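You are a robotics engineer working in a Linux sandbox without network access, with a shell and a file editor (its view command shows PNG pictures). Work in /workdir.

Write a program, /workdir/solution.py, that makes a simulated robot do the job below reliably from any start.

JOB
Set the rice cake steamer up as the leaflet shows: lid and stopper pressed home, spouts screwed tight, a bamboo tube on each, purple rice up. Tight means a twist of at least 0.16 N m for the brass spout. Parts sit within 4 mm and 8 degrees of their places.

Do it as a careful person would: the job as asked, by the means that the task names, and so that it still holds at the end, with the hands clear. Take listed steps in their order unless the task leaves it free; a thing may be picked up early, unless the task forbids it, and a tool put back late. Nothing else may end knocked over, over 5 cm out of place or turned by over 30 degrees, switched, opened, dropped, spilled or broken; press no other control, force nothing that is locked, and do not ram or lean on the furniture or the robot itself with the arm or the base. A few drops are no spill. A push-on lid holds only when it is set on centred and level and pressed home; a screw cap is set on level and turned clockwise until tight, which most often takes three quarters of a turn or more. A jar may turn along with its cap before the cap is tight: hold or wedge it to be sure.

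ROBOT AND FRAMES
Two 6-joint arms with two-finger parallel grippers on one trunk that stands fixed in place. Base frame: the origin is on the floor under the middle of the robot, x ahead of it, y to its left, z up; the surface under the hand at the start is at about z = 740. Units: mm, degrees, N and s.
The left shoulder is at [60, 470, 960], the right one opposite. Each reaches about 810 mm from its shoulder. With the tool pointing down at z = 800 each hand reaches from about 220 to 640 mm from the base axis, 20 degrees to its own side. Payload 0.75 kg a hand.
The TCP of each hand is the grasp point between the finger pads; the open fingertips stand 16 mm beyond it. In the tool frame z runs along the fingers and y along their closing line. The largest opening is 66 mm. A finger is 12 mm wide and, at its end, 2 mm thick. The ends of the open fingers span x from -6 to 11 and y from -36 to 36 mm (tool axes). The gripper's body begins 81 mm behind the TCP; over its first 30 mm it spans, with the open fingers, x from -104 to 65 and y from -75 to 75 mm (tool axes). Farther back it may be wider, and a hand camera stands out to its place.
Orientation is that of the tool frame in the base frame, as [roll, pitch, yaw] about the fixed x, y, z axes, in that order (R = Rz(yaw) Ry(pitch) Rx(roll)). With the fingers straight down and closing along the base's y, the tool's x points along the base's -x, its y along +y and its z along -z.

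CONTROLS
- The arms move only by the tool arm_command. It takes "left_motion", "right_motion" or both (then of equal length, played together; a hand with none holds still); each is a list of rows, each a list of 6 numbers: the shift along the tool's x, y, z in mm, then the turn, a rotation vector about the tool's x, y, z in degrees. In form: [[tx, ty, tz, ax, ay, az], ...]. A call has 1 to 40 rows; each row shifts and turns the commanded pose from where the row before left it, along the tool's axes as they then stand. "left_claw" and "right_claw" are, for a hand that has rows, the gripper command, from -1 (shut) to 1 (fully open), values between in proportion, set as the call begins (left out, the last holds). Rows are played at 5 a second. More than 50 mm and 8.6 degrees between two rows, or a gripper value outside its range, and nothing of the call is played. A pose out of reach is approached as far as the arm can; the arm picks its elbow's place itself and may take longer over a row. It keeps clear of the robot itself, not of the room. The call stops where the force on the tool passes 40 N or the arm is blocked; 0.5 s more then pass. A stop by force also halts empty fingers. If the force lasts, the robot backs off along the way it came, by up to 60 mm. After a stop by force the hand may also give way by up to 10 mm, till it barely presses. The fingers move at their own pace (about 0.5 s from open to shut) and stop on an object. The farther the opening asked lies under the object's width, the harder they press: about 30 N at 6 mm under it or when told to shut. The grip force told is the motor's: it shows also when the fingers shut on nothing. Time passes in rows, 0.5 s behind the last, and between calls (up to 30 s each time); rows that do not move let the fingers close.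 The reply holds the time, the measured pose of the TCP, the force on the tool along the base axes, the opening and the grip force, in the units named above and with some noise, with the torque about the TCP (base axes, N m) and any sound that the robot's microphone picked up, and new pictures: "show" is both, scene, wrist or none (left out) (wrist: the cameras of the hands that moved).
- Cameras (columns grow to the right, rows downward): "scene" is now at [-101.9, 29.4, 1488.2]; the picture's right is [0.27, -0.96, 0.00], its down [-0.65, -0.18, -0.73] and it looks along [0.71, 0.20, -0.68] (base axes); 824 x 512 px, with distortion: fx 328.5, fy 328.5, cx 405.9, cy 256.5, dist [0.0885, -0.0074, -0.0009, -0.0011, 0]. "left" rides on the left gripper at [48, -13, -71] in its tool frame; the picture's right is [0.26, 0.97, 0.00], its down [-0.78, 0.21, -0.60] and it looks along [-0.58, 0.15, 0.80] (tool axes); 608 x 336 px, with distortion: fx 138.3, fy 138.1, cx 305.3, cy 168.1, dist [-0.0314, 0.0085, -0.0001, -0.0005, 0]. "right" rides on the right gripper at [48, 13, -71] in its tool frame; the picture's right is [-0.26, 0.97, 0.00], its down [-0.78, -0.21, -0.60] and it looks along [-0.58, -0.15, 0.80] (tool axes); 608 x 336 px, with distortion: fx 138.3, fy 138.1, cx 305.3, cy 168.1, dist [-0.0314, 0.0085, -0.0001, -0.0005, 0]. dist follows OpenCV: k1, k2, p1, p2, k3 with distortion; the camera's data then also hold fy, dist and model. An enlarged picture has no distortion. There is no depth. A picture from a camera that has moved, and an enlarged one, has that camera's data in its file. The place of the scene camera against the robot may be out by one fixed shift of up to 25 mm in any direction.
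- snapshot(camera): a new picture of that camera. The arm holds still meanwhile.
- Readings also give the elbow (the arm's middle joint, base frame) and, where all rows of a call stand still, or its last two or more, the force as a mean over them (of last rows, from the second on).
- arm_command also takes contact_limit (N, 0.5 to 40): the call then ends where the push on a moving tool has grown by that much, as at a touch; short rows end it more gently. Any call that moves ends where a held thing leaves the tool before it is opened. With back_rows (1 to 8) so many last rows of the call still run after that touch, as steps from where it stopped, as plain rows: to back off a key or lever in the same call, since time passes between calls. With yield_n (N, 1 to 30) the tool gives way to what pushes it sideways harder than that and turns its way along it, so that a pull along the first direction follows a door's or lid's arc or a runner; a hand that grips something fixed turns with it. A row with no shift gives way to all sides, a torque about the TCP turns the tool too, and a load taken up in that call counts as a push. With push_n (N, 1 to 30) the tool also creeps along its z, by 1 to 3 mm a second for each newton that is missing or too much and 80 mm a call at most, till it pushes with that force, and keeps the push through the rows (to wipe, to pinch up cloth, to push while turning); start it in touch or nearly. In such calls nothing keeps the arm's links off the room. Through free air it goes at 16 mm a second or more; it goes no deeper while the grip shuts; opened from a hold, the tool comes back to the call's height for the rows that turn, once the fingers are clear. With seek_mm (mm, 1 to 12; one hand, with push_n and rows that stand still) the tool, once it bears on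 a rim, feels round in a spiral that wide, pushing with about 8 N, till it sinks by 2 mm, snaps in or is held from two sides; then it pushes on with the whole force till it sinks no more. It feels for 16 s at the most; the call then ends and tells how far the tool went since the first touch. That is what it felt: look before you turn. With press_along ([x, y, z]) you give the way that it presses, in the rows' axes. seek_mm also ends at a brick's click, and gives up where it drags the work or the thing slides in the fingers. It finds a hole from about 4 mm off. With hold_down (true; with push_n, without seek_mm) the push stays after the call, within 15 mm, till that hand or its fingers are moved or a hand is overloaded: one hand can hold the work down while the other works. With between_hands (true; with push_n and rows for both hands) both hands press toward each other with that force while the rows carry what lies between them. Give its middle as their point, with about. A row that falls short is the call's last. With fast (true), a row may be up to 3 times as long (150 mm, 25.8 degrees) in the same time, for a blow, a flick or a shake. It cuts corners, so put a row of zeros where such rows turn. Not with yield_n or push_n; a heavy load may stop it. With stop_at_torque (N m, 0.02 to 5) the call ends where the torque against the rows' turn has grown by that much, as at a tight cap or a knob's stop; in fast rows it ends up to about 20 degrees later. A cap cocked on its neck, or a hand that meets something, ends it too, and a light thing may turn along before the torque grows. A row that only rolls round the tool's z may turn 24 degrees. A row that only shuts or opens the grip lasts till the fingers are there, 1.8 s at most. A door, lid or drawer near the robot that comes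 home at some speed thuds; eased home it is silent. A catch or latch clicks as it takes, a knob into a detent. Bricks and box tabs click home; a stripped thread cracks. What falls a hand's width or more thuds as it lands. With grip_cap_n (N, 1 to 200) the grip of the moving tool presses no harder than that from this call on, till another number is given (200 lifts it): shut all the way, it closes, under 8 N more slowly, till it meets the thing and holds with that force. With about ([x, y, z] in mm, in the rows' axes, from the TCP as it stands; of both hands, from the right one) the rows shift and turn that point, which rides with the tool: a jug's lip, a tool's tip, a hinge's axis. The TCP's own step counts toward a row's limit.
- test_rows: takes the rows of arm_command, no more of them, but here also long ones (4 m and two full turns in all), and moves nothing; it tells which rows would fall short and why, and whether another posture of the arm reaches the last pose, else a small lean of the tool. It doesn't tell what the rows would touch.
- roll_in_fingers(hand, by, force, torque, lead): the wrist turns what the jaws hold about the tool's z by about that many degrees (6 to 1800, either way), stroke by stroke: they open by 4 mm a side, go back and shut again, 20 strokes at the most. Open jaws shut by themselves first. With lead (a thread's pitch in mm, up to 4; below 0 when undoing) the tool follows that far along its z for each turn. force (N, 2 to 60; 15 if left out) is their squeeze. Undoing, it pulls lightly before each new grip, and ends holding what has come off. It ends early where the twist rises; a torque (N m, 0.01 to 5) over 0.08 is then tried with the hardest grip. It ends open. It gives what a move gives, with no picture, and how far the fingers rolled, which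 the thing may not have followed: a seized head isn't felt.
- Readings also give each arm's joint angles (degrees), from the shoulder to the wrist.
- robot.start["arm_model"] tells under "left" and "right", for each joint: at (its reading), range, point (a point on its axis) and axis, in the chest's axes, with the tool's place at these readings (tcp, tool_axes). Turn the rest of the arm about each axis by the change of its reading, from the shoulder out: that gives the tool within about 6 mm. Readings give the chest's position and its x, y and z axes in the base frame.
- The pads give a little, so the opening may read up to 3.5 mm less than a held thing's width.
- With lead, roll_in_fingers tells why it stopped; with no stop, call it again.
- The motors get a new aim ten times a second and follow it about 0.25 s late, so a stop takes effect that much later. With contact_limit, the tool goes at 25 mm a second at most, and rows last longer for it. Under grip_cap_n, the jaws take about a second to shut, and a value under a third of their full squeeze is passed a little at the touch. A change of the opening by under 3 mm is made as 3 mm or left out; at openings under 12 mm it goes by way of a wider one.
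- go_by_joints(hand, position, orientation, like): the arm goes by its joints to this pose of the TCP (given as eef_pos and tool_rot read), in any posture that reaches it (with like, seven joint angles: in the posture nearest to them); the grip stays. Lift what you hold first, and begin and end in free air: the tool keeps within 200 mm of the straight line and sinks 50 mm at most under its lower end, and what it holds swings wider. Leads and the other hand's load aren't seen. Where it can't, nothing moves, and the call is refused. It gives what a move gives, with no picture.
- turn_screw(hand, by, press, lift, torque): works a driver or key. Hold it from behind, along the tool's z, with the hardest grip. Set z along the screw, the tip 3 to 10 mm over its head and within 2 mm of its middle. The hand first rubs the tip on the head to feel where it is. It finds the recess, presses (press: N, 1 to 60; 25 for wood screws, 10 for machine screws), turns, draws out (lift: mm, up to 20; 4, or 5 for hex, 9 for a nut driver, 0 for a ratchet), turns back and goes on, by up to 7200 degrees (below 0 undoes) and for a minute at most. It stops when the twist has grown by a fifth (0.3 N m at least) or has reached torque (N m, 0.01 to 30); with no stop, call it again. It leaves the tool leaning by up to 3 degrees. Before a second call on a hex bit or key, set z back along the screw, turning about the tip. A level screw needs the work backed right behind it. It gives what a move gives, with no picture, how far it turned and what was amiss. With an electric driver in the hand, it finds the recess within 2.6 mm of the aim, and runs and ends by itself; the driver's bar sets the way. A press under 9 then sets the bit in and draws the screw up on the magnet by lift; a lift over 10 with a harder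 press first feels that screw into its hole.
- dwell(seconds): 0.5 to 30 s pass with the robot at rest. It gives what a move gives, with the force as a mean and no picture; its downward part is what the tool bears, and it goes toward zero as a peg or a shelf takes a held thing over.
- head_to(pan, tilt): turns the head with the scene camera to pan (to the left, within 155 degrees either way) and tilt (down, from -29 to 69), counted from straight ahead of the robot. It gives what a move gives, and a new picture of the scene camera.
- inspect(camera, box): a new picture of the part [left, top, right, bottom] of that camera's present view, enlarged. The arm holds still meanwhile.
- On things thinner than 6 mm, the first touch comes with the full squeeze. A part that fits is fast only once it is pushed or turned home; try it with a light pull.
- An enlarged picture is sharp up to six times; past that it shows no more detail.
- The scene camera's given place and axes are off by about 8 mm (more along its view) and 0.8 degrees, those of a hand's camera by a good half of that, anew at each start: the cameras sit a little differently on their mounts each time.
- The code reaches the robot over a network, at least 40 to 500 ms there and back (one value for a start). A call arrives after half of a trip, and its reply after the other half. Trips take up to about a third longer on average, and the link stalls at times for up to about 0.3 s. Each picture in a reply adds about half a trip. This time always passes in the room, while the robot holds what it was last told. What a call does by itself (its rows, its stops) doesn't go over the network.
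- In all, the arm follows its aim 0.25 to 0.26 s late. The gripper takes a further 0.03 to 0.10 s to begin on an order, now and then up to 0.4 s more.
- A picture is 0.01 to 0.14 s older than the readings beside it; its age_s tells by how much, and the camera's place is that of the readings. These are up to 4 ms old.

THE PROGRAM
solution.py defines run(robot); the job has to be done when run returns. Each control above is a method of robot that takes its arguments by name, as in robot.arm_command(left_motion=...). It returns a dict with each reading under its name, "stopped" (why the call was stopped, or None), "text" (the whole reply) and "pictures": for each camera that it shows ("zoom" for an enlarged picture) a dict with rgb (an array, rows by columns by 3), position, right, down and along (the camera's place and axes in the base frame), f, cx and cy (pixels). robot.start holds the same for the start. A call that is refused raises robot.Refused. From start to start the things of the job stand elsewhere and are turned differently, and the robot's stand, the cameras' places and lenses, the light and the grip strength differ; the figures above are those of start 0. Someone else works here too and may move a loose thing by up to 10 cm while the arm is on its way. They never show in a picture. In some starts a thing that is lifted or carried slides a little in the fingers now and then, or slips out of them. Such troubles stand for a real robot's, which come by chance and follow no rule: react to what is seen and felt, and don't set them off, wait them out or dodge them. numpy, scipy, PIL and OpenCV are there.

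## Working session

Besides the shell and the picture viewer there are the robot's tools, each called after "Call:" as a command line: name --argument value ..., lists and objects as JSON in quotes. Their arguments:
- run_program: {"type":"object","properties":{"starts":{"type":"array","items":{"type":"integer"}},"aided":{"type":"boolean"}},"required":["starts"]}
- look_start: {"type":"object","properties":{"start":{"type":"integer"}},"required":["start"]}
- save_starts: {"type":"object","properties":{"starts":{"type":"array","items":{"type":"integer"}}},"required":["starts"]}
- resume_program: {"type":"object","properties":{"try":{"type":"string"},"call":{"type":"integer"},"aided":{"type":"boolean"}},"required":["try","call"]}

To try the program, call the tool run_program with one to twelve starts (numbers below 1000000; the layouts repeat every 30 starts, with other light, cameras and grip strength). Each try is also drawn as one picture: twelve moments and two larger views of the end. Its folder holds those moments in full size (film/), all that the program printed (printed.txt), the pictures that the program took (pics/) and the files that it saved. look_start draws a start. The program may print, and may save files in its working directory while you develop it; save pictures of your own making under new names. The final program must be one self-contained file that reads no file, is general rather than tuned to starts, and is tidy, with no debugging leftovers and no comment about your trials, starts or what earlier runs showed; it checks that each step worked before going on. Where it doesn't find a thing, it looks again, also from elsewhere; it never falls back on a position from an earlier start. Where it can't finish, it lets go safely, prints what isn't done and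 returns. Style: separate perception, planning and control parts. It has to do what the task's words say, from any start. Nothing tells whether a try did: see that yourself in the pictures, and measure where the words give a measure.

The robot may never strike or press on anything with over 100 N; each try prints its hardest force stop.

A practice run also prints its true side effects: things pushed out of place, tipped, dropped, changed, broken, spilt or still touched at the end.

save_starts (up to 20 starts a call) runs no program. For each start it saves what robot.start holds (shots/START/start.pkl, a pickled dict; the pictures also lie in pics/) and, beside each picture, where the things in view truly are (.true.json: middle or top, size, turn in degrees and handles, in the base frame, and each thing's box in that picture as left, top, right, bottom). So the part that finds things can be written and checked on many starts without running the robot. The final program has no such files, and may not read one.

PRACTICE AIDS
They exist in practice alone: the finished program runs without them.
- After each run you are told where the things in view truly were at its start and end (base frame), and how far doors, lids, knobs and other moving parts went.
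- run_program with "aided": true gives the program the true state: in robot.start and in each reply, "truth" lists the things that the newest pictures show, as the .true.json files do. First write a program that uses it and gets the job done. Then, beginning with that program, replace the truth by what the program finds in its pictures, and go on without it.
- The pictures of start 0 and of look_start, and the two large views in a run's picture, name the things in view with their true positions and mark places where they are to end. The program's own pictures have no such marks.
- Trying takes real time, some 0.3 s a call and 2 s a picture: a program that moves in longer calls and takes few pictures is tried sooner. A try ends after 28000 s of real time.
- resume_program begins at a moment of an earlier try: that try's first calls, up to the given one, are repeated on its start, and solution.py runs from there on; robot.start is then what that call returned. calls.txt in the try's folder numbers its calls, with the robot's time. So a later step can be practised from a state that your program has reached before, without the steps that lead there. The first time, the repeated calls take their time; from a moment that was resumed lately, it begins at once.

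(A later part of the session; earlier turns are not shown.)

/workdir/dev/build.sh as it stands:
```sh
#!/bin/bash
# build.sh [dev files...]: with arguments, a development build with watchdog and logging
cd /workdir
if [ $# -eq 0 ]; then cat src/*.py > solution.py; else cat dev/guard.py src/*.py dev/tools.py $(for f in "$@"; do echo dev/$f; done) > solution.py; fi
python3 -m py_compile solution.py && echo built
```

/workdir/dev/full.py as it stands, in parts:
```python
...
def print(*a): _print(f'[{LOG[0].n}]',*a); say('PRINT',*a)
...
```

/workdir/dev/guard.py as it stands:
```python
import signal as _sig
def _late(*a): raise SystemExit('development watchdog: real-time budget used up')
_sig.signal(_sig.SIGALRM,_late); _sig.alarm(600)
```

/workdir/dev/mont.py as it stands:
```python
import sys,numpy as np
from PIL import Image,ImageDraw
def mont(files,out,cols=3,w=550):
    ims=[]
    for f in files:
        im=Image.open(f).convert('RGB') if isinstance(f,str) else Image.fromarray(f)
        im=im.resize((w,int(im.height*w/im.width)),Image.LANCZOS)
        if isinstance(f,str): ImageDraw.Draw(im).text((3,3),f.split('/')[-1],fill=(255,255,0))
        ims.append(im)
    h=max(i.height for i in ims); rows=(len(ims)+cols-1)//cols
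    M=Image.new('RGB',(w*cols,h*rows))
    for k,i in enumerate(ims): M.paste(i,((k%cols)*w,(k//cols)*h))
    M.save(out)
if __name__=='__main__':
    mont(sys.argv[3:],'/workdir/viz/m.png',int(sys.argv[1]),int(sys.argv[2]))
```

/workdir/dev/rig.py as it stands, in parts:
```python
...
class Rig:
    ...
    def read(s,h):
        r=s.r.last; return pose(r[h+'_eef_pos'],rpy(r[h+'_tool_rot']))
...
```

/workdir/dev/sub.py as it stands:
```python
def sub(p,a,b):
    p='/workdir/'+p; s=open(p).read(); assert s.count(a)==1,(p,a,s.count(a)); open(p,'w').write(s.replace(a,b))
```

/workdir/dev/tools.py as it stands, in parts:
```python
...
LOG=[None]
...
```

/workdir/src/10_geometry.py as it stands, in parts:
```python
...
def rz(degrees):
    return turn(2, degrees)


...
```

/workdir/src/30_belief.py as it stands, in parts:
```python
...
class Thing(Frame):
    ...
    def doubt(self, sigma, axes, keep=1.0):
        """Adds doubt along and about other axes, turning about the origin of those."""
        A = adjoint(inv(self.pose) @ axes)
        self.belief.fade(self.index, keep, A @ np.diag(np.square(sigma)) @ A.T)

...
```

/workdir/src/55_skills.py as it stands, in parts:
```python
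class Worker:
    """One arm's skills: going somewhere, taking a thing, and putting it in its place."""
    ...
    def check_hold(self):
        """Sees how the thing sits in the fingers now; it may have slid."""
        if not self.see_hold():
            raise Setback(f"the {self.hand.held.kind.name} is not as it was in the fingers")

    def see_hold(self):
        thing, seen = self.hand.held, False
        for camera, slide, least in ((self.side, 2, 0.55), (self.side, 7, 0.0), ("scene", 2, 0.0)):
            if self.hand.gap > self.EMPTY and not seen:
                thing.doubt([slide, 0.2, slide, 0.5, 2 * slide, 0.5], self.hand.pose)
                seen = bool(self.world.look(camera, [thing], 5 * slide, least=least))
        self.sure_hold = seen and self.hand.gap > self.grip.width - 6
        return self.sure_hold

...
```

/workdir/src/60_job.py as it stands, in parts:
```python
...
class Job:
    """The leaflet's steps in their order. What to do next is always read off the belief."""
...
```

View /workdir/viz/ends.png

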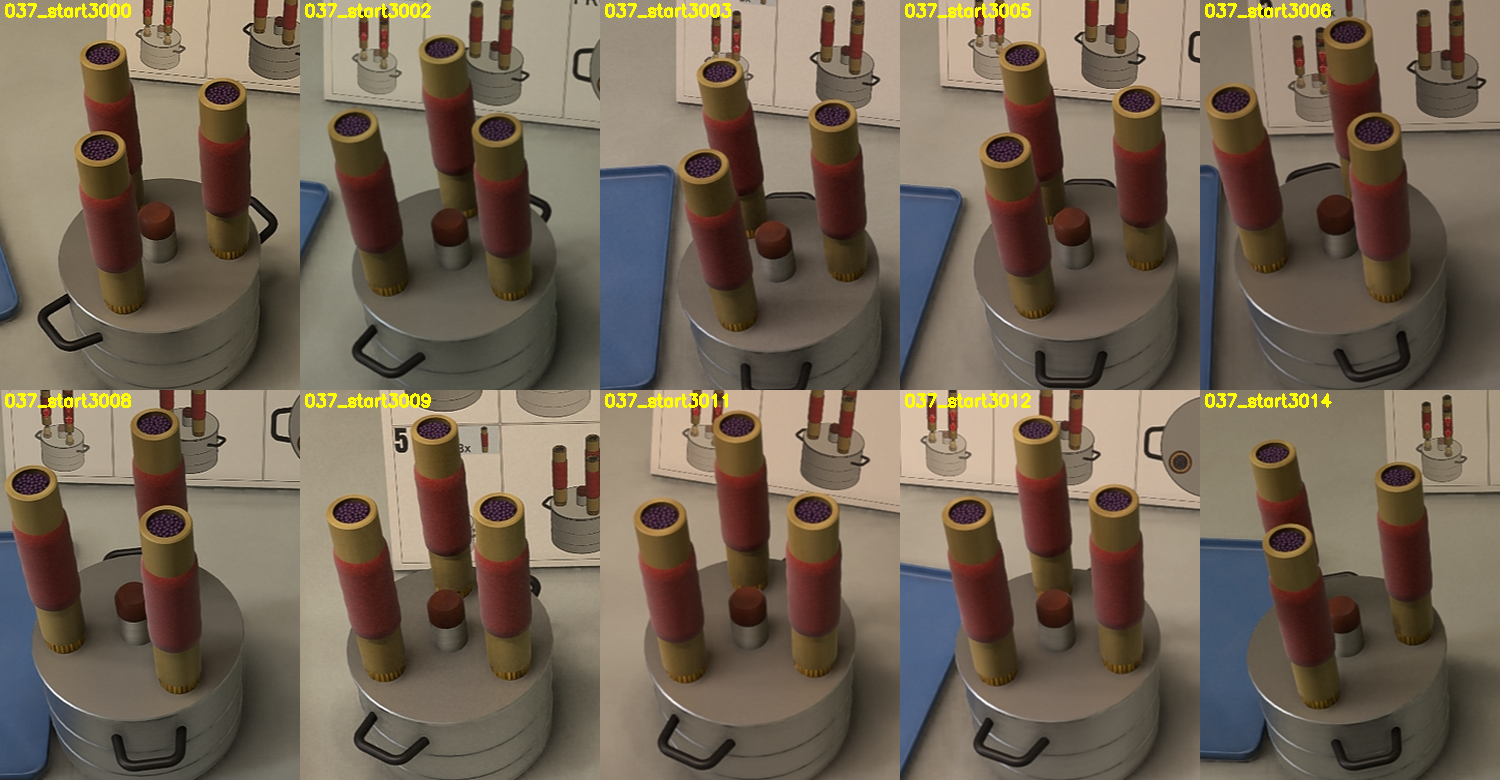

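View /workdir/viz/m.png

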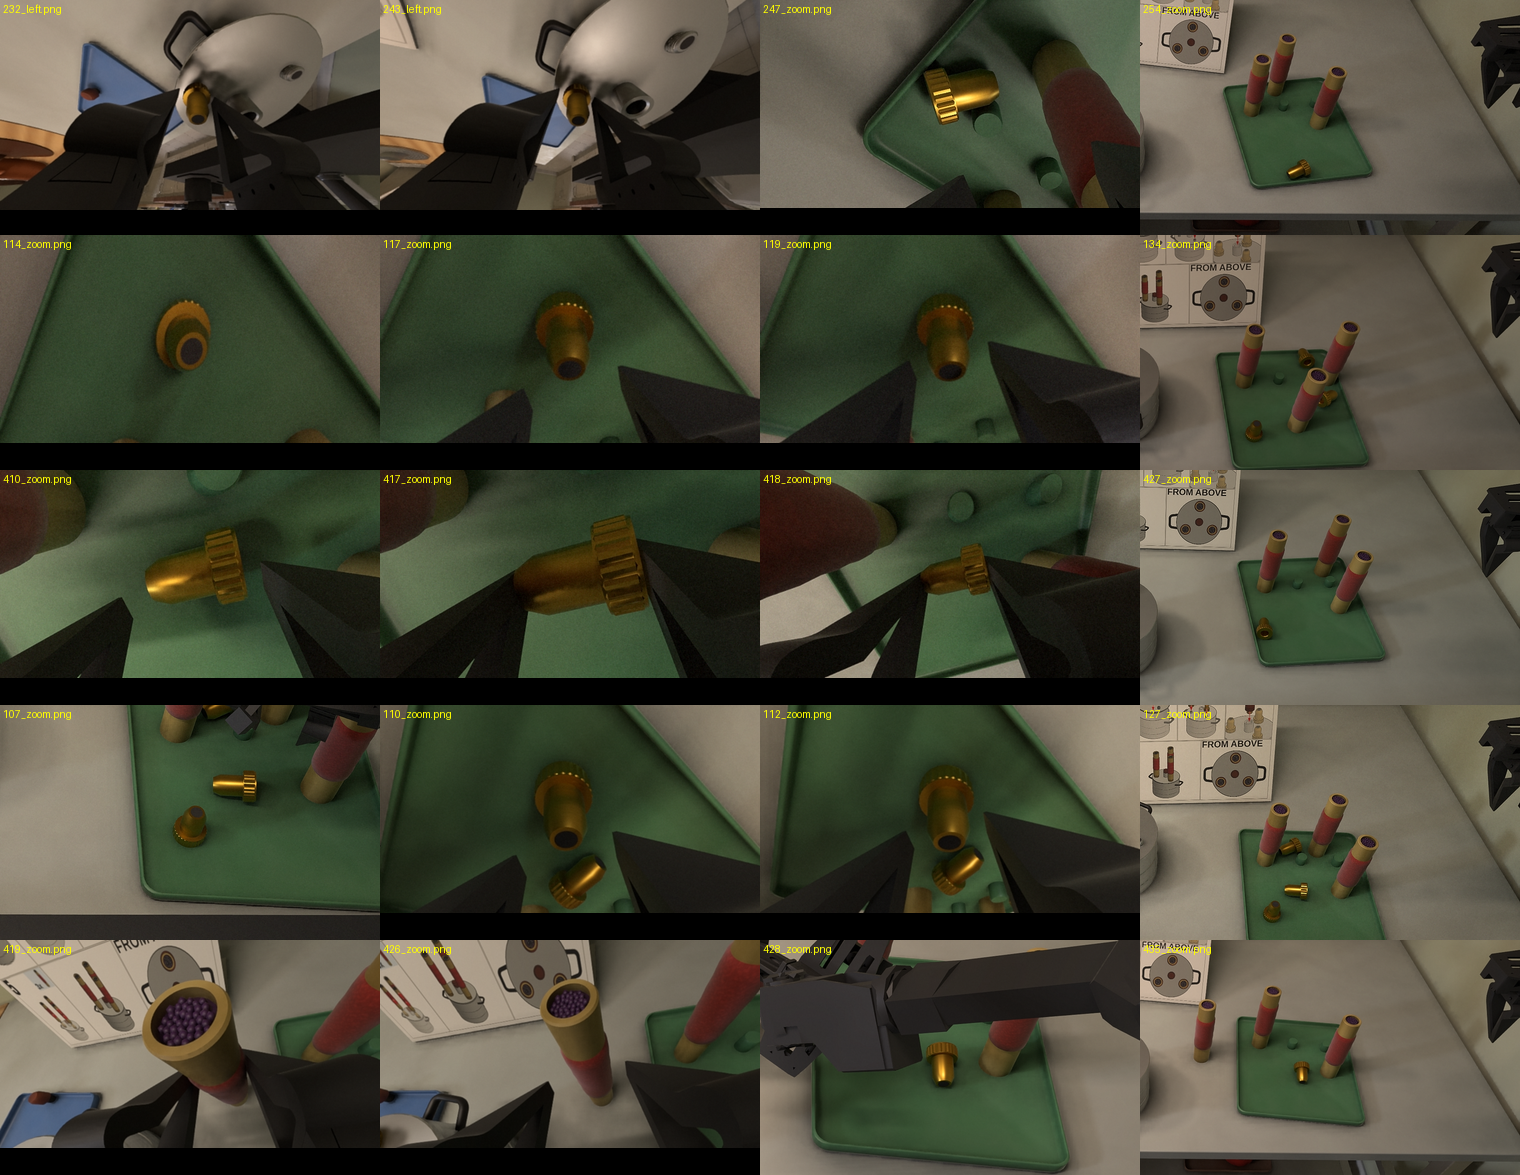

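```bash
cd /workdir; dev/build.sh full.py
```

```text
built
```

Call:
run_program --starts '[3006,3000]' --aided true

```text
start 3006: the program ran to its end; ended at 1372 s after 712 calls; force stops 0; side effects: none; picture: runs/038_start3006/film.png
truly, at the start (base frame, mm): steamer boiler middle [422.0, 35.0, 792.0], turned 18.0 degrees; bamboo tube middle [447.0, -172.0, 819.0], turned 93.0 degrees; bamboo tube middle [454.0, -340.0, 819.0], turned 167.0 degrees; bamboo tube middle [344.0, -259.0, 819.0], turned 82.0 degrees; steamer lid middle [408.0, 298.0, 764.0], turned -178.0 degrees; cork stopper middle [521.0, 359.0, 758.0], turned -112.0 degrees; brass spout middle [322.0, -178.0, 764.0], turned 93.0 degrees; brass spout middle [401.0, -327.0, 757.0], turned 46.0 degrees; brass spout middle [505.0, -304.0, 757.0], turned -35.0 degrees; green tray middle [390.0, -245.0, 751.0], turned -87.0 degrees; blue tray middle [403.0, 325.0, 747.0], turned -83.0 degrees; leaflet middle [699.0, -16.0, 873.0], turned -88.0 degrees
truly, at the end (base frame, mm): steamer boiler middle [387.0, 86.0, 793.0], turned 23.0 degrees; bamboo tube middle [354.0, 42.0, 936.0], turned 94.0 degrees; bamboo tube middle [441.0, 78.0, 936.0], turned 148.0 degrees; bamboo tube middle [366.0, 136.0, 936.0], turned 176.0 degrees; steamer lid middle [387.0, 86.0, 857.0], turned 143.0 degrees; cork stopper middle [387.0, 86.0, 880.0], turned -149.0 degrees; brass spout middle [366.0, 136.0, 869.0], turned -175.0 degrees; brass spout middle [354.0, 42.0, 869.0], turned 80.0 degrees; brass spout middle [442.0, 78.0, 869.0], turned -105.0 degrees; blue tray middle [403.0, 325.0, 747.0], turned -83.0 degrees; green tray middle [389.0, -247.0, 751.0], turned -88.0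 degrees
[712] The steamer is set up.

start 3000: the program ran to its end; ended at 1169 s after 640 calls; force stops 0; side effects: none; picture: runs/038_start3000/film.png
truly, at the start (base frame, mm): steamer boiler middle [518.0, 73.0, 792.0], turned -46.0 degrees; bamboo tube middle [550.0, -135.0, 819.0], turned 90.0 degrees; bamboo tube middle [452.0, -292.0, 819.0], turned -22.0 degrees; bamboo tube middle [541.0, -229.0, 819.0], turned 79.0 degrees; steamer lid middle [459.0, 338.0, 765.0], turned 16.0 degrees; cork stopper middle [571.0, 446.0, 758.0], turned 57.0 degrees; brass spout middle [425.0, -135.0, 764.0], turned 90.0 degrees; brass spout middle [449.0, -239.0, 757.0], turned 178.0 degrees; brass spout middle [604.0, -282.0, 757.0], turned -92.0 degrees; green tray middle [490.0, -205.0, 751.0], turned -90.0 degrees
truly, at the end (base frame, mm): steamer boiler middle [414.0, 104.0, 793.0], turned -44.0 degrees; bamboo tube middle [361.0, 119.0, 936.0], turned 154.0 degrees; bamboo tube middle [453.0, 142.0, 936.0], turned 93.0 degrees; bamboo tube middle [427.0, 51.0, 936.0], turned 72.0 degrees; steamer lid middle [414.0, 104.0, 857.0], turned -46.0 degrees; cork stopper middle [414.0, 104.0, 880.0], turned 11.0 degrees; brass spout middle [453.0, 142.0, 869.0], turned 141.0 degrees; brass spout middle [361.0, 119.0, 869.0], turned -76.0 degrees; brass spout middle [427.0, 51.0, 869.0], turned -63.0 degrees; blue tray middle [494.0, 399.0, 747.0], turned -66.0 degrees
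[640] The steamer is set up.
```

```bash
cd /workdir; dev/build.sh; for s in 3006 3000; do echo == $s; grep -E "vs (lid|boiler)|ALIGNED|SEAT|INSERTED|PRESS_HOME|LOWERED|STIR" runs/038_start$s/debug.txt | cut -c1-150 | head -36; done
```

```text
built
== 3006
[33 84s]    vs lid true [408.0, 298.0, 764.0] y-178 t0 err [ 9.6 -1.8  1.8] lean 0.1 y61
[35 88s]    vs lid true [408.0, 298.0, 764.0] y-178 t0 err [ 9.9 -1.8  1.8] lean 0.1 y61
[37 91s]    vs lid true [408.0, 298.0, 764.0] y-178 t0 err [ 9.9 -1.7  1.8] lean 0.1 y61
[42 100s]    vs lid true [405.0, 299.0, 799.0] y-178 t1 err [ 9.6 -1.5  3. ] lean 0.2 y61
[44 104s]    vs boiler true [422.0, 35.0, 792.0] y18 t0 err [ 6.3 -2.6  1.7] lean 0.4 y17
[46 108s]    vs lid true [423.0, 35.0, 882.0] y137 t1 err [ 5.9 -1.6  4.2] lean 0.3 y17
[47 108s]    vs boiler true [422.0, 35.0, 792.0] y18 t0 err [ 6.  -3.   1.8] lean 0.5 y17
[55 118s] ALIGNED [-1.3  1.4 13.8] lean 0.9
[57 120s] LOWERED to 4.0 [-0.2 -0.6  4.4] F [ 0.8 -0.8 -2.2]
[62 127s] INSERTED [-0.2 -0.7  3. ]
[63 130s] PRESS_HOME lid
[67 136s]    vs lid true [422.0, 34.0, 858.0] y137 t0 err [ 6.4 -2.4  2.8] lean 0.3 y17
[69 139s]    vs lid true [422.0, 34.0, 858.0] y137 t0 err [ 6.5 -2.4  2.9] lean 0.3 y17
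[81 160s] SEAT lid [ 0.1 -0.3  3.7] lean 0.3
[81 160s]    vs lid true [422.0, 34.0, 858.0] y137 t0 err [ 6.5 -2.4  2.9] lean 0.3 y17 | boiler true [422.0, 35.0, 793.0] y18 t0 err [ 6.2 -3.1  0.7]
[87 169s]    vs lid true [422.0, 35.0, 857.0] y137 t0 err [ 6.  -3.   0.7] lean 0.1 y17
[90 174s]    vs lid true [422.0, 35.0, 857.0] y137 t0 err [ 6.  -2.9  0.9] lean 0.1 y17
[97 190s]    vs lid true [391.0, 82.0, 857.0] y142 t0 err [ 5.9 -2.8  0.3] lean 0.3 y21
[110 221s]    vs lid true [391.0, 82.0, 857.0] y142 t0 err [ 6.3 -3.3  0.6] lean 0.3 y21
[113 227s]    vs lid true [391.0, 82.0, 857.0] y142 t0 err [ 5.9 -3.6  0.6] lean 0.4 y21
[118 236s] LOWERED to -1 [1.9 1.7 2.5] F [-1.6 -4.3 -1.8]
[141 279s]    vs lid true [391.0, 82.0, 857.0] y142 t0 err [ 6.1 -3.8  0.8] lean 0.3 y21
[144 283s]    vs lid true [391.0, 82.0, 857.0] y142 t0 err [ 5.4 -4.   0.9] lean 0.3 y21
[152 293s] ALIGNED [-0.3 -0.3 14.1] lean 0.4
[155 297s] LOWERED to 5.399999999999999 [-0.4  0.7  5.1] F [ 0.9 -0.6  6.4]
[156 299s] INSERTED [-0.4  0.7  5. ]
[233 462s] SEAT spout [-1.   0.3 -0.8] lean 1.7
[248 500s]    vs lid true [389.0, 84.0, 857.0] y142 t0 err [ 5.3 -4.1  1.1] lean 0.2 y21
[251 504s]    vs lid true [389.0, 84.0, 857.0] y142 t0 err [ 5.4 -4.2  1.2] lean 0.1 y22
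[259 517s] LOWERED to -1 [-0.3  0.5  0.8] F [ 1.3  5.5 -0.4]
[276 553s]    vs lid true [389.0, 84.0, 857.0] y142 t0 err [ 5.1 -4.1  1.1] lean 0.1 y22
[279 558s]    vs lid true [389.0, 84.0, 857.0] y142 t0 err [ 5.  -4.   1.1] lean 0.1 y22
[287 568s] ALIGNED [-0.6 -0.6 16.3] lean 0.4
[291 573s] LOWERED to 5.399999999999999 [0.2 0.4 5.7] F [-0.4  0.7  3.5]
[292 574s] INSERTED [0.2 0.4 5. ]
[350 712s] SEAT spout [ 0.   0.1 -0.9] lean 2.3
== 3000
[33 82s]    vs lid true [459.0, 338.0, 765.0] y16 t1 err [ 5.1 -0.9  1.1] lean 1.2 y16
[36 87s]    vs lid true [459.0, 338.0, 765.0] y16 t1 err [ 5.7 -1.1  1. ] lean 1.1 y16
[38 90s]    vs lid true [459.0, 338.0, 765.0] y16 t1 err [ 5.5 -1.2  1.1] lean 1.1 y16
[43 98s]    vs lid true [458.0, 338.0, 800.0] y17 t1 err [ 5.8 -1.   1.5] lean 1.0 y16
[45 102s]    vs boiler true [518.0, 73.0, 792.0] y-46 t0 err [ 2.2 -2.4  1. ] lean 0.2 y-46
[47 105s]    vs lid true [517.0, 73.0, 885.0] y-46 t0 err [ 2.5 -1.5  2.5] lean 0.2 y-46
[48 105s]    vs boiler true [518.0, 73.0, 792.0] y-46 t0 err [ 2.  -1.9  1.1] lean 0.1 y-46
[54 112s] ALIGNED [ 0.1  0.1 14.1] lean 0.5
[57 115s] LOWERED to 4.0 [ 0.4 -0.   5.2] F [ 0.4  0.7 -2.6]
[60 119s] INSERTED [ 0.6 -0.4  3. ]
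[61 121s] PRESS_HOME lid
[64 125s]    vs lid true [518.0, 73.0, 858.0] y-48 t0 err [ 3.9 -2.   0.8] lean 0.3 y-49
[66 128s]    vs lid true [518.0, 73.0, 858.0] y-48 t0 err [ 3.9 -1.9  0.9] lean 0.3 y-49
[78 147s] SEAT lid [1.4 0.2 2.4] lean 0.3
[78 147s]    vs lid true [518.0, 73.0, 858.0] y-48 t0 err [ 3.9 -1.9  0.9] lean 0.3 y-49 | boiler true [518.0, 73.0, 793.0] y-46 t0 err [ 2.5 -2.1  0.
[80 149s]    vs lid true [518.0, 73.0, 857.0] y-48 t0 err [ 2.6 -1.9 -0.1] lean 0.1 y-49
[82 152s]    vs lid true [518.0, 73.0, 857.0] y-48 t0 err [ 2.6 -1.9 -0. ] lean 0.1 y-49
[91 171s]    vs lid true [416.0, 100.0, 857.0] y-46 t0 err [ 3.8 -1.8 -0.1] lean 0.1 y-47
[104 198s]    vs lid true [416.0, 100.0, 857.0] y-46 t0 err [ 2.7 -1.   0.1] lean 0.1 y-46
[107 201s]    vs lid true [416.0, 100.0, 857.0] y-46 t0 err [ 3.  -1.   0.4] lean 0.2 y-47
[112 209s] LOWERED to -1 [1.9 1.6 0.4] F [1.2 2.2 0.6]
[128 240s]    vs lid true [416.0, 100.0, 857.0] y-46 t0 err [ 2.5 -0.5  0.7] lean 0.3 y-47
[131 244s]    vs lid true [416.0, 100.0, 857.0] y-46 t0 err [ 2.3 -0.5  0.7] lean 0.3 y-47
[135 249s] ALIGNED [-0.2  0.2 14.6] lean 0.4
[138 252s] LOWERED to 5.399999999999999 [0.2 0.5 5.2] F [0.1 0.7 1.3]
[139 254s] INSERTED [0.2 0.5 5. ]
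[216 400s] SEAT spout [-0.3  0.8 -0.4] lean 1.8
[232 441s]    vs lid true [415.0, 103.0, 857.0] y-44 t0 err [ 3.3 -1.2  0.7] lean 0.3 y-45
[235 445s]    vs lid true [415.0, 103.0, 857.0] y-44 t0 err [ 3.1 -1.4  0.7] lean 0.3 y-45
[241 454s] LOWERED to -1 [1.3 1.  0.7] F [-0.3 -1.1  0.9]
[258 486s]    vs lid true [415.0, 103.0, 857.0] y-44 t0 err [ 3.  -1.9  0.8] lean 0.3 y-45
[266 494s] ALIGNED [ 0.5 -0.5 14.8] lean 0.3
[269 497s] LOWERED to 5.399999999999999 [-0.5  0.3  5.2] F [-0.9  1.   0.9]
[270 499s] INSERTED [-0.5  0.3  5. ]
[324 625s] SEAT spout [-0.2  0.1 -0.3] lean 1.8
[344 676s] LOWERED to -1 [0.4 0.1 0.4] F [-1.7 -1.2  7.8]
```

```bash
cd /workdir; sed -n 38,72p runs/037_start3006/calls.txt | awk '{printf "%s:%s:%s ", $1,$2,substr($4,1,4)}'; echo; cat > solution.py <<'EOF'
def run(robot):
    r=robot.snapshot(camera="scene")
    for o in r["truth"]:
        if o["name"] in ("steamer lid","steamer boiler"): print(o["name"],o["centre"],{k:v for k,v in o.items() if k in("turn","tilt","yaw","turn_deg")}, list(o))
    print(r["left_eef_pos"],r["left_tool_rot"],r["left_finger_gap"],r["left_joint angles"] if "left_joint angles" in r else "")
EOF
```

```text
38:84.0:arm_ 39:85.5:arm_ 40:88.1:arm_ 41:88.3:snap 42:92.2:arm_ 43:92.5:insp 44:95.8:arm_ 45:96.0:snap 46:96.5:snap 47:97.0:insp 48:99.5:arm_ 49:99.7:snap 50:100.2:insp 51:101.9:arm_ 52:102.8:arm_ 53:103.8:arm_ 54:105.1:arm_ 55:106.5:arm_ 56:107.4:arm_ 57:109.4:arm_ 58:117.0:arm_ 59:118.1:arm_ 60:119.7:arm_ 61:122.5:arm_ 62:125.7:arm_ 63:127.3:arm_ 64:128.6:arm_ 65:128.9:insp 66:132.2:arm_ 67:132.4:insp 68:135.3:arm_ 69:136.9:arm_ 70:138.2:arm_ 71:139.5:arm_ 72:141.0:arm_ 
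```

Call:
resume_program --try "037_start3006" --call 46 --aided true

```text
start 3006: the program crashed; ended at 97 s after 1 calls; force stops 0; side effects: steamer lid is still touched; picture: runs/039_start3006/film.png
truly, at the start (base frame, mm): steamer boiler middle [422.0, 35.0, 792.0], turned 18.0 degrees; bamboo tube middle [447.0, -172.0, 819.0], turned 93.0 degrees; bamboo tube middle [454.0, -340.0, 819.0], turned 167.0 degrees; bamboo tube middle [344.0, -259.0, 819.0], turned 82.0 degrees; steamer lid middle [408.0, 298.0, 764.0], turned -178.0 degrees; cork stopper middle [521.0, 359.0, 758.0], turned -112.0 degrees; brass spout middle [322.0, -178.0, 764.0], turned 93.0 degrees; brass spout middle [401.0, -327.0, 757.0], turned 46.0 degrees; brass spout middle [505.0, -304.0, 757.0], turned -35.0 degrees; green tray middle [390.0, -245.0, 751.0], turned -87.0 degrees; blue tray middle [403.0, 325.0, 747.0], turned -83.0 degrees; leaflet middle [699.0, -16.0, 873.0], turned -88.0 degrees
truly, at the end (base frame, mm): steamer boiler middle [422.0, 35.0, 792.0], turned 18.0 degrees; bamboo tube middle [447.0, -172.0, 819.0], turned 93.0 degrees; bamboo tube middle [454.0, -340.0, 819.0], turned 167.0 degrees; bamboo tube middle [344.0, -259.0, 819.0], turned 82.0 degrees; steamer lid middle [423.0, 34.0, 887.0], turned 134.0 degrees; cork stopper middle [521.0, 359.0, 758.0], turned -112.0 degrees; brass spout middle [322.0, -178.0, 764.0], turned 93.0 degrees; brass spout middle [401.0, -327.0, 757.0], turned 46.0 degrees; brass spout middle [505.0, -304.0, 757.0], turned -35.0 degrees; leaflet middle [699.0, -16.0, 873.0], turned -88.0 degrees; green tray middle [390.0, -245.0, 751.0], turned -87.0 degrees; blue tray middle [403.0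, 325.0, 747.0], turned -83.0 degrees
steamer boiler [422.0, 35.0, 792.0] {'yaw': 18.0, 'tilt': 0} ['name', 'centre', 'size', 'yaw', 'tilt', 'foot_top_z']
steamer lid [423.0, 34.0, 887.0] {'yaw': 134.0, 'tilt': 0} ['name', 'centre', 'size', 'yaw', 'tilt', 'foot_top_z']
Traceback (most recent call last):
  File "solution.py", line 5, in run
    print(r["left_eef_pos"],r["left_tool_rot"],r["left_finger_gap"],r["left_joint angles"] if "left_joint angles" in r else "")
          ~^^^^^^^^^^^^^^^^
KeyError: 'left_eef_pos'
```

```bash
cd /workdir; cat > solution.py <<'EOF'
def run(robot):
    r=robot.dwell(seconds=0.5)
    print(r["left_eef_pos"],r["left_tool_rot"],r["left_finger_gap"])
EOF
python3 dev/mont.py 3 500 $(ls runs/037_start3006/pics/*.png | sed -n '23,31p')
```

```text
(no output)
```

Call:
resume_program --try "037_start3006" --call 53 --aided true

```text
start 3006: the program ran to its end; ended at 105 s after 1 calls; force stops 0; side effects: steamer lid is still touched; picture: runs/040_start3006/film.png
truly, at the start (base frame, mm): steamer boiler middle [422.0, 35.0, 792.0], turned 18.0 degrees; bamboo tube middle [447.0, -172.0, 819.0], turned 93.0 degrees; bamboo tube middle [454.0, -340.0, 819.0], turned 167.0 degrees; bamboo tube middle [344.0, -259.0, 819.0], turned 82.0 degrees; steamer lid middle [408.0, 298.0, 764.0], turned -178.0 degrees; cork stopper middle [521.0, 359.0, 758.0], turned -112.0 degrees; brass spout middle [322.0, -178.0, 764.0], turned 93.0 degrees; brass spout middle [401.0, -327.0, 757.0], turned 46.0 degrees; brass spout middle [505.0, -304.0, 757.0], turned -35.0 degrees; green tray middle [390.0, -245.0, 751.0], turned -87.0 degrees; blue tray middle [403.0, 325.0, 747.0], turned -83.0 degrees; leaflet middle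 [699.0, -16.0, 873.0], turned -88.0 degrees
truly, at the end (base frame, mm): steamer boiler middle [422.0, 35.0, 792.0], turned 18.0 degrees; bamboo tube middle [447.0, -172.0, 819.0], turned 93.0 degrees; bamboo tube middle [454.0, -340.0, 819.0], turned 167.0 degrees; bamboo tube middle [344.0, -259.0, 819.0], turned 82.0 degrees; steamer lid middle [422.0, 35.0, 866.0], turned 134.0 degrees; cork stopper middle [521.0, 359.0, 758.0], turned -112.0 degrees; brass spout middle [322.0, -178.0, 764.0], turned 93.0 degrees; brass spout middle [401.0, -327.0, 757.0], turned 46.0 degrees; brass spout middle [505.0, -304.0, 757.0], turned -35.0 degrees; leaflet middle [699.0, -16.0, 873.0], turned -88.0 degrees; green tray middle [390.0, -245.0, 751.0], turned -87.0 degrees; blue tray middle [403.0, 325.0, 747.0], turned -83.0 degrees
[425.1, 35.3, 882.4] [-178.0, -0.4, 103.4] 27.5
```

Call:
resume_program --try "037_start3006" --call 66 --aided true

```text
start 3006: the program ran to its end; ended at 133 s after 1 calls; force stops 0; side effects: none; picture: runs/041_start3006/film.png
truly, at the start (base frame, mm): steamer boiler middle [422.0, 35.0, 792.0], turned 18.0 degrees; bamboo tube middle [447.0, -172.0, 819.0], turned 93.0 degrees; bamboo tube middle [454.0, -340.0, 819.0], turned 167.0 degrees; bamboo tube middle [344.0, -259.0, 819.0], turned 82.0 degrees; steamer lid middle [408.0, 298.0, 764.0], turned -178.0 degrees; cork stopper middle [521.0, 359.0, 758.0], turned -112.0 degrees; brass spout middle [322.0, -178.0, 764.0], turned 93.0 degrees; brass spout middle [401.0, -327.0, 757.0], turned 46.0 degrees; brass spout middle [505.0, -304.0, 757.0], turned -35.0 degrees; green tray middle [390.0, -245.0, 751.0], turned -87.0 degrees; blue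 tray middle [403.0, 325.0, 747.0], turned -83.0 degrees; leaflet middle [699.0, -16.0, 873.0], turned -88.0 degrees
truly, at the end (base frame, mm): steamer boiler middle [422.0, 35.0, 793.0], turned 18.0 degrees; bamboo tube middle [447.0, -172.0, 819.0], turned 93.0 degrees; bamboo tube middle [454.0, -340.0, 819.0], turned 167.0 degrees; bamboo tube middle [344.0, -259.0, 819.0], turned 82.0 degrees; steamer lid middle [422.0, 35.0, 858.0], turned 133.0 degrees; cork stopper middle [521.0, 359.0, 758.0], turned -112.0 degrees; brass spout middle [322.0, -178.0, 764.0], turned 93.0 degrees; brass spout middle [401.0, -327.0, 757.0], turned 46.0 degrees; brass spout middle [505.0, -304.0, 757.0], turned -35.0 degrees; leaflet middle [699.0, -16.0, 873.0], turned -88.0 degrees; blue tray middle [403.0, 325.0, 747.0], turned -83.0 degrees; green tray middle [390.0, -245.0, 751.0], turned -87.0 degrees
[418.8, 46.8, 895.7] [-179.7, 13.1, 118.9] 38.4
```

View /workdir/viz/m.png

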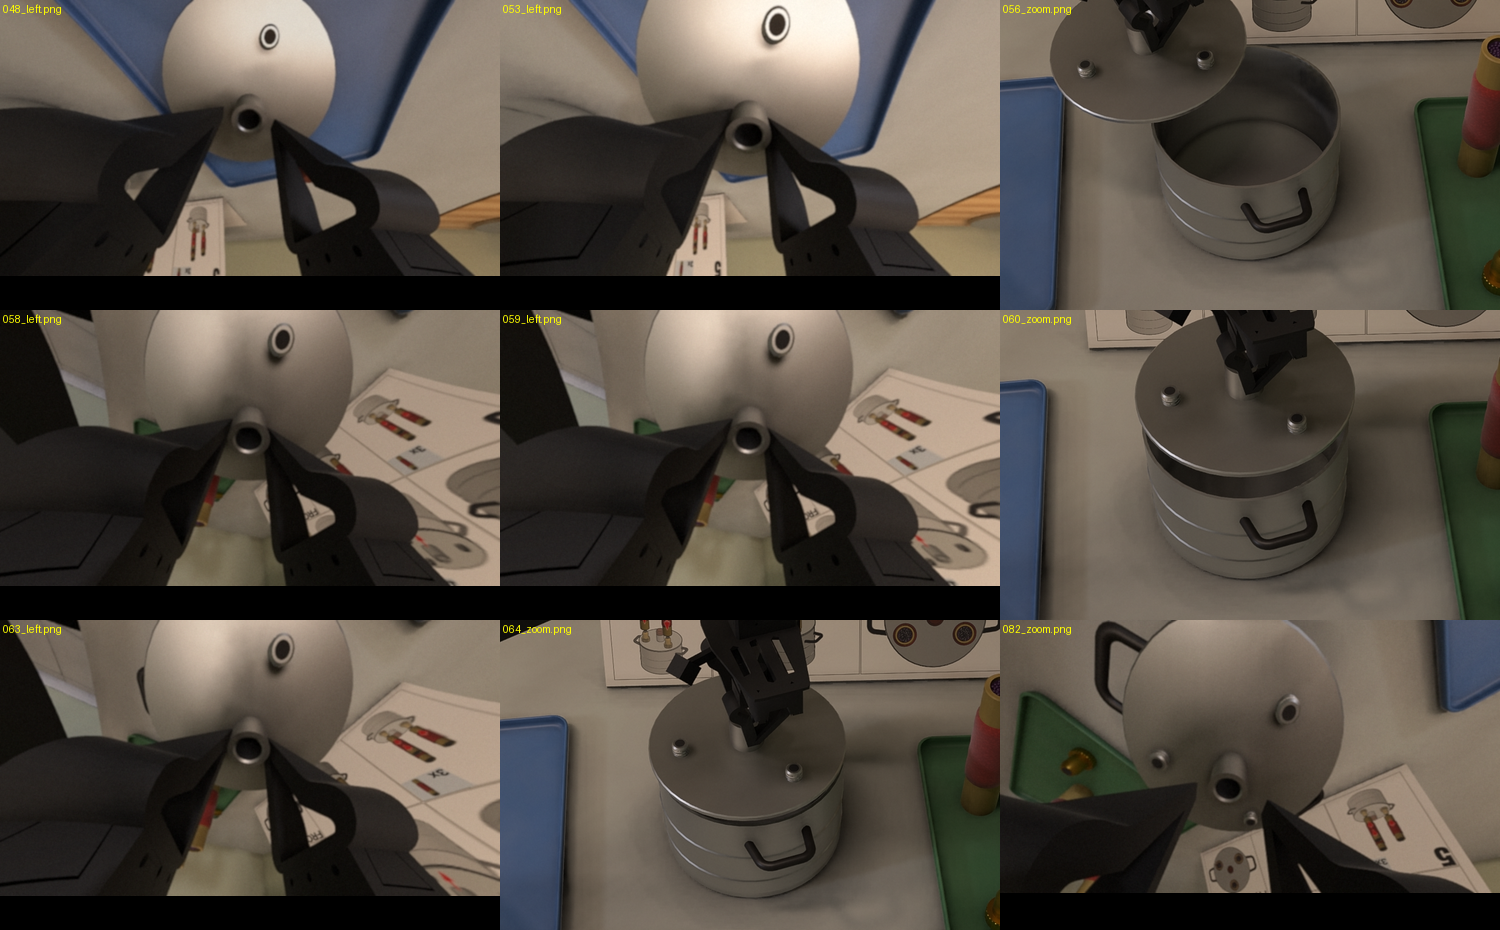

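```bash
cd /workdir; dev/build.sh
```

```text
built
```

```bash
cd /workdir; cat > /tmp/e.py <<'EOF'
exec(open('/workdir/dev/sub.py').read())
sub('src/55_skills.py','''                thing.doubt([slide, 0.2, slide, 0.5, 2 * slide, 0.5], self.hand.pose)
''','''                thing.doubt([slide, 0.2, slide, 0.5, 2 * slide, 0.5], self.hand.pose)
                thing.doubt([0, 0, 0, 0, 0, 3], thing.pose)
''')
sub('src/55_skills.py','"""Sees how the thing sits in the fingers now; it may have slid."""','"""Sees how the thing sits in the fingers now; it may have slid, or turned about its axis."""')
EOF
python3 /tmp/e.py; cat > dev/yaw.py <<'EOF'

_carry=Worker.carry
def carry(s,place):
    r=_carry(s,place); sign=1 if int(LOG[0].start['left_eef_pos'][0]*10)%2 else -1
    s.hand.held.T=s.hand.held.T@rz(6*sign); return r
Worker.carry=carry
class Quit(Exception): pass
def fit_spout(s,*a): raise Quit
Job.fit_spout=Job.pull_closer=fit_spout
_run2=run
def run(robot):
    try: _run2(robot)
    except Quit: pass
_sig.alarm(900)
EOF
dev/build.sh full.py yaw.py
```

```text
built
```

Call:
run_program --starts '[3036,3030,3040,3044,3051,3058]' --aided true

```text
start 3036: the program ran to its end; ended at 164 s after 79 calls; force stops 0; side effects: none; picture: runs/042_start3036/film.png
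truly, at the start (base frame, mm): steamer boiler middle [422.0, 35.0, 792.0], turned 18.0 degrees; bamboo tube middle [447.0, -172.0, 819.0], turned 93.0 degrees; bamboo tube middle [454.0, -340.0, 819.0], turned 167.0 degrees; bamboo tube middle [344.0, -259.0, 819.0], turned 82.0 degrees; steamer lid middle [408.0, 298.0, 764.0], turned -178.0 degrees; cork stopper middle [520.0, 359.0, 758.0], turned -112.0 degrees; brass spout middle [322.0, -178.0, 764.0], turned 93.0 degrees; brass spout middle [401.0, -326.0, 757.0], turned 46.0 degrees; brass spout middle [505.0, -304.0, 757.0], turned -35.0 degrees; green tray middle [390.0, -245.0, 751.0], turned -87.0 degrees; blue tray middle [403.0, 325.0, 747.0], turned -83.0 degrees; leaflet middle [699.0, -16.0, 873.0], turned -88.0 degrees
truly, at the end (base frame, mm): steamer boiler middle [422.0, 35.0, 793.0], turned 18.0 degrees; bamboo tube middle [447.0, -172.0, 819.0], turned 93.0 degrees; bamboo tube middle [454.0, -340.0, 819.0], turned 167.0 degrees; bamboo tube middle [344.0, -259.0, 819.0], turned 82.0 degrees; steamer lid middle [422.0, 35.0, 857.0], turned 138.0 degrees; cork stopper middle [520.0, 359.0, 758.0], turned -112.0 degrees; brass spout middle [322.0, -178.0, 764.0], turned 93.0 degrees; brass spout middle [401.0, -326.0, 757.0], turned 46.0 degrees; brass spout middle [505.0, -304.0, 757.0], turned -35.0 degrees; leaflet middle [699.0, -16.0, 873.0], turned -88.0 degrees; green tray middle [390.0, -245.0, 751.0], turned -87.0 degrees; blue tray middle [403.0, 325.0, 747.0], turned -83.0 degrees

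start 3030: the program ran to its end; ended at 146 s after 73 calls; force stops 0; side effects: none; picture: runs/042_start3030/film.png
truly, at the start (base frame, mm): steamer boiler middle [518.0, 73.0, 792.0], turned -46.0 degrees; bamboo tube middle [550.0, -135.0, 819.0], turned 90.0 degrees; bamboo tube middle [452.0, -292.0, 819.0], turned -22.0 degrees; bamboo tube middle [541.0, -229.0, 819.0], turned 79.0 degrees; steamer lid middle [459.0, 338.0, 765.0], turned 16.0 degrees; cork stopper middle [571.0, 446.0, 758.0], turned 57.0 degrees; brass spout middle [425.0, -135.0, 764.0], turned 90.0 degrees; brass spout middle [449.0, -239.0, 757.0], turned 178.0 degrees; brass spout middle [604.0, -282.0, 757.0], turned -92.0 degrees; green tray middle [490.0, -205.0, 751.0], turned -90.0 degrees
truly, at the end (base frame, mm): steamer boiler middle [518.0, 73.0, 793.0], turned -46.0 degrees; bamboo tube middle [550.0, -135.0, 819.0], turned 90.0 degrees; bamboo tube middle [452.0, -292.0, 819.0], turned -22.0 degrees; bamboo tube middle [541.0, -229.0, 819.0], turned 79.0 degrees; steamer lid middle [518.0, 73.0, 857.0], turned -46.0 degrees; cork stopper middle [571.0, 446.0, 758.0], turned 57.0 degrees; brass spout middle [425.0, -135.0, 764.0], turned 90.0 degrees; brass spout middle [449.0, -239.0, 757.0], turned 178.0 degrees; brass spout middle [604.0, -282.0, 757.0], turned -92.0 degrees; leaflet middle [815.0, -18.0, 873.0], turned -97.0 degrees; green tray middle [490.0, -205.0, 751.0], turned -90.0 degrees; blue tray middle [494.0, 399.0, 747.0], turned -66.0 degrees

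start 3040: the program ran to its end; ended at 156 s after 83 calls; force stops 0; side effects: none; picture: runs/042_start3040/film.png
truly, at the start (base frame, mm): steamer boiler middle [515.0, 33.0, 792.0], turned 172.0 degrees; bamboo tube middle [536.0, -188.0, 819.0], turned 94.0 degrees; bamboo tube middle [474.0, -303.0, 819.0], turned -161.0 degrees; bamboo tube middle [635.0, -266.0, 815.0], turned -163.0 degrees; steamer lid middle [440.0, 365.0, 764.0], turned -84.0 degrees; cork stopper middle [567.0, 339.0, 758.0], turned 96.0 degrees; brass spout middle [412.0, -196.0, 764.0], turned 94.0 degrees; brass spout middle [468.0, -234.0, 757.0], turned 61.0 degrees; brass spout middle [599.0, -342.0, 757.0], turned 105.0 degrees; green tray middle [481.0, -262.0, 751.0], turned -86.0 degrees; blue tray middle [475.0, 369.0, 747.0], turned -84.0 degrees
truly, at the end (base frame, mm): steamer boiler middle [515.0, 34.0, 793.0], turned 172.0 degrees; bamboo tube middle [536.0, -188.0, 819.0], turned 94.0 degrees; bamboo tube middle [474.0, -303.0, 819.0], turned -161.0 degrees; bamboo tube middle [635.0, -266.0, 815.0], turned -163.0 degrees; steamer lid middle [515.0, 34.0, 857.0], turned 169.0 degrees; cork stopper middle [567.0, 339.0, 758.0], turned 96.0 degrees; brass spout middle [412.0, -196.0, 764.0], turned 94.0 degrees; brass spout middle [468.0, -234.0, 757.0], turned 61.0 degrees; brass spout middle [599.0, -342.0, 757.0], turned 105.0 degrees; leaflet middle [785.0, 30.0, 873.0], turned -86.0 degrees; green tray middle [481.0, -262.0, 751.0], turned -86.0 degrees; blue tray middle [475.0, 369.0, 747.0], turned -84.0 degrees

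start 3044: the program ran to its end; ended at 151 s after 79 calls; force stops 0; side effects: none; picture: runs/042_start3044/film.png
truly, at the start (base frame, mm): steamer boiler middle [516.0, -17.0, 792.0], turned 18.0 degrees; bamboo tube middle [601.0, -210.0, 819.0], turned 88.0 degrees; bamboo tube middle [603.0, -324.0, 819.0], turned -94.0 degrees; bamboo tube middle [572.0, -362.0, 819.0], turned -139.0 degrees; steamer lid middle [527.0, 322.0, 764.0], turned -14.0 degrees; cork stopper middle [659.0, 342.0, 758.0], turned -85.0 degrees; brass spout middle [476.0, -207.0, 764.0], turned 88.0 degrees; brass spout middle [428.0, -315.0, 757.0], turned 76.0 degrees; brass spout middle [537.0, -281.0, 757.0], turned 73.0 degrees; green tray middle [539.0, -278.0, 751.0], turned -92.0 degrees; blue tray middle [543.0, 323.0, 747.0], turned -93.0 degrees
truly, at the end (base frame, mm): steamer boiler middle [516.0, -17.0, 793.0], turned 18.0 degrees; bamboo tube middle [601.0, -210.0, 819.0], turned 88.0 degrees; bamboo tube middle [603.0, -324.0, 819.0], turned -94.0 degrees; bamboo tube middle [572.0, -362.0, 819.0], turned -139.0 degrees; steamer lid middle [516.0, -17.0, 857.0], turned -163.0 degrees; cork stopper middle [659.0, 343.0, 758.0], turned -85.0 degrees; brass spout middle [476.0, -207.0, 764.0], turned 88.0 degrees; brass spout middle [428.0, -315.0, 757.0], turned 76.0 degrees; brass spout middle [537.0, -281.0, 757.0], turned 73.0 degrees; green tray middle [539.0, -278.0, 751.0], turned -92.0 degrees; blue tray middle [543.0, 323.0, 747.0], turned -93.0 degrees; leaflet middle [862.0, -81.0, 873.0], turned -89.0 degrees

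start 3051: the program ran to its end; ended at 124 s after 72 calls; force stops 0; side effects: none; picture: runs/042_start3051/film.png
truly, at the start (base frame, mm): steamer boiler middle [420.0, 67.0, 792.0], turned 167.0 degrees; bamboo tube middle [413.0, -125.0, 819.0], turned 89.0 degrees; bamboo tube middle [277.0, -203.0, 819.0], turned -98.0 degrees; bamboo tube middle [501.0, -296.0, 815.0], turned 79.0 degrees; steamer lid middle [340.0, 409.0, 764.0], turned -105.0 degrees; cork stopper middle [469.0, 474.0, 758.0], turned 83.0 degrees; brass spout middle [288.0, -123.0, 764.0], turned 89.0 degrees; brass spout middle [380.0, -285.0, 757.0], turned 35.0 degrees; brass spout middle [552.0, -226.0, 753.0], turned 157.0 degrees; green tray middle [352.0, -194.0, 751.0], turned -91.0 degrees; blue tray middle [384.0, 416.0, 747.0], turned -82.0 degrees; leaflet middle [696.0, -4.0, 873.0], turned -90.0 degrees
truly, at the end (base frame, mm): steamer boiler middle [420.0, 67.0, 793.0], turned 167.0 degrees; bamboo tube middle [413.0, -125.0, 819.0], turned 89.0 degrees; bamboo tube middle [277.0, -203.0, 819.0], turned -98.0 degrees; bamboo tube middle [501.0, -296.0, 815.0], turned 79.0 degrees; steamer lid middle [420.0, 67.0, 857.0], turned 166.0 degrees; cork stopper middle [469.0, 474.0, 758.0], turned 83.0 degrees; brass spout middle [288.0, -123.0, 764.0], turned 89.0 degrees; brass spout middle [380.0, -285.0, 757.0], turned 35.0 degrees; brass spout middle [552.0, -226.0, 753.0], turned 157.0 degrees; leaflet middle [696.0, -4.0, 873.0], turned -90.0 degrees; green tray middle [352.0, -194.0, 751.0], turned -91.0 degrees; blue tray middle [384.0, 416.0, 747.0], turned -82.0 degrees

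start 3058: the program ran to its end; ended at 131 s after 77 calls; force stops 0; side effects: none; picture: runs/042_start3058/film.png
truly, at the start (base frame, mm): steamer boiler middle [456.0, -18.0, 792.0], turned -159.0 degrees; bamboo tube middle [481.0, -228.0, 819.0], turned 94.0 degrees; bamboo tube middle [606.0, -279.0, 815.0], turned -17.0 degrees; bamboo tube middle [411.0, -383.0, 819.0], turned 4.0 degrees; steamer lid middle [374.0, 267.0, 764.0], turned -158.0 degrees; cork stopper middle [515.0, 250.0, 758.0], turned 161.0 degrees; brass spout middle [356.0, -237.0, 764.0], turned 94.0 degrees; brass spout middle [607.0, -383.0, 753.0], turned -132.0 degrees; brass spout middle [403.0, -288.0, 757.0], turned 155.0 degrees; blue tray middle [423.0, 263.0, 747.0], turned -99.0 degrees; green tray middle [426.0, -302.0, 751.0], turned -86.0 degrees
truly, at the end (base frame, mm): steamer boiler middle [456.0, -18.0, 793.0], turned -159.0 degrees; bamboo tube middle [481.0, -228.0, 819.0], turned 94.0 degrees; bamboo tube middle [606.0, -279.0, 815.0], turned -17.0 degrees; bamboo tube middle [411.0, -383.0, 819.0], turned 4.0 degrees; steamer lid middle [456.0, -18.0, 857.0], turned -99.0 degrees; cork stopper middle [515.0, 250.0, 758.0], turned 161.0 degrees; brass spout middle [356.0, -237.0, 764.0], turned 94.0 degrees; brass spout middle [607.0, -383.0, 753.0], turned -132.0 degrees; brass spout middle [403.0, -288.0, 757.0], turned 155.0 degrees; blue tray middle [423.0, 263.0, 747.0], turned -99.0 degrees; leaflet middle [770.0, 14.0, 873.0], turned -97.0 degrees; green tray middle [426.0, -302.0, 751.0], turned -86.0 degrees
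```

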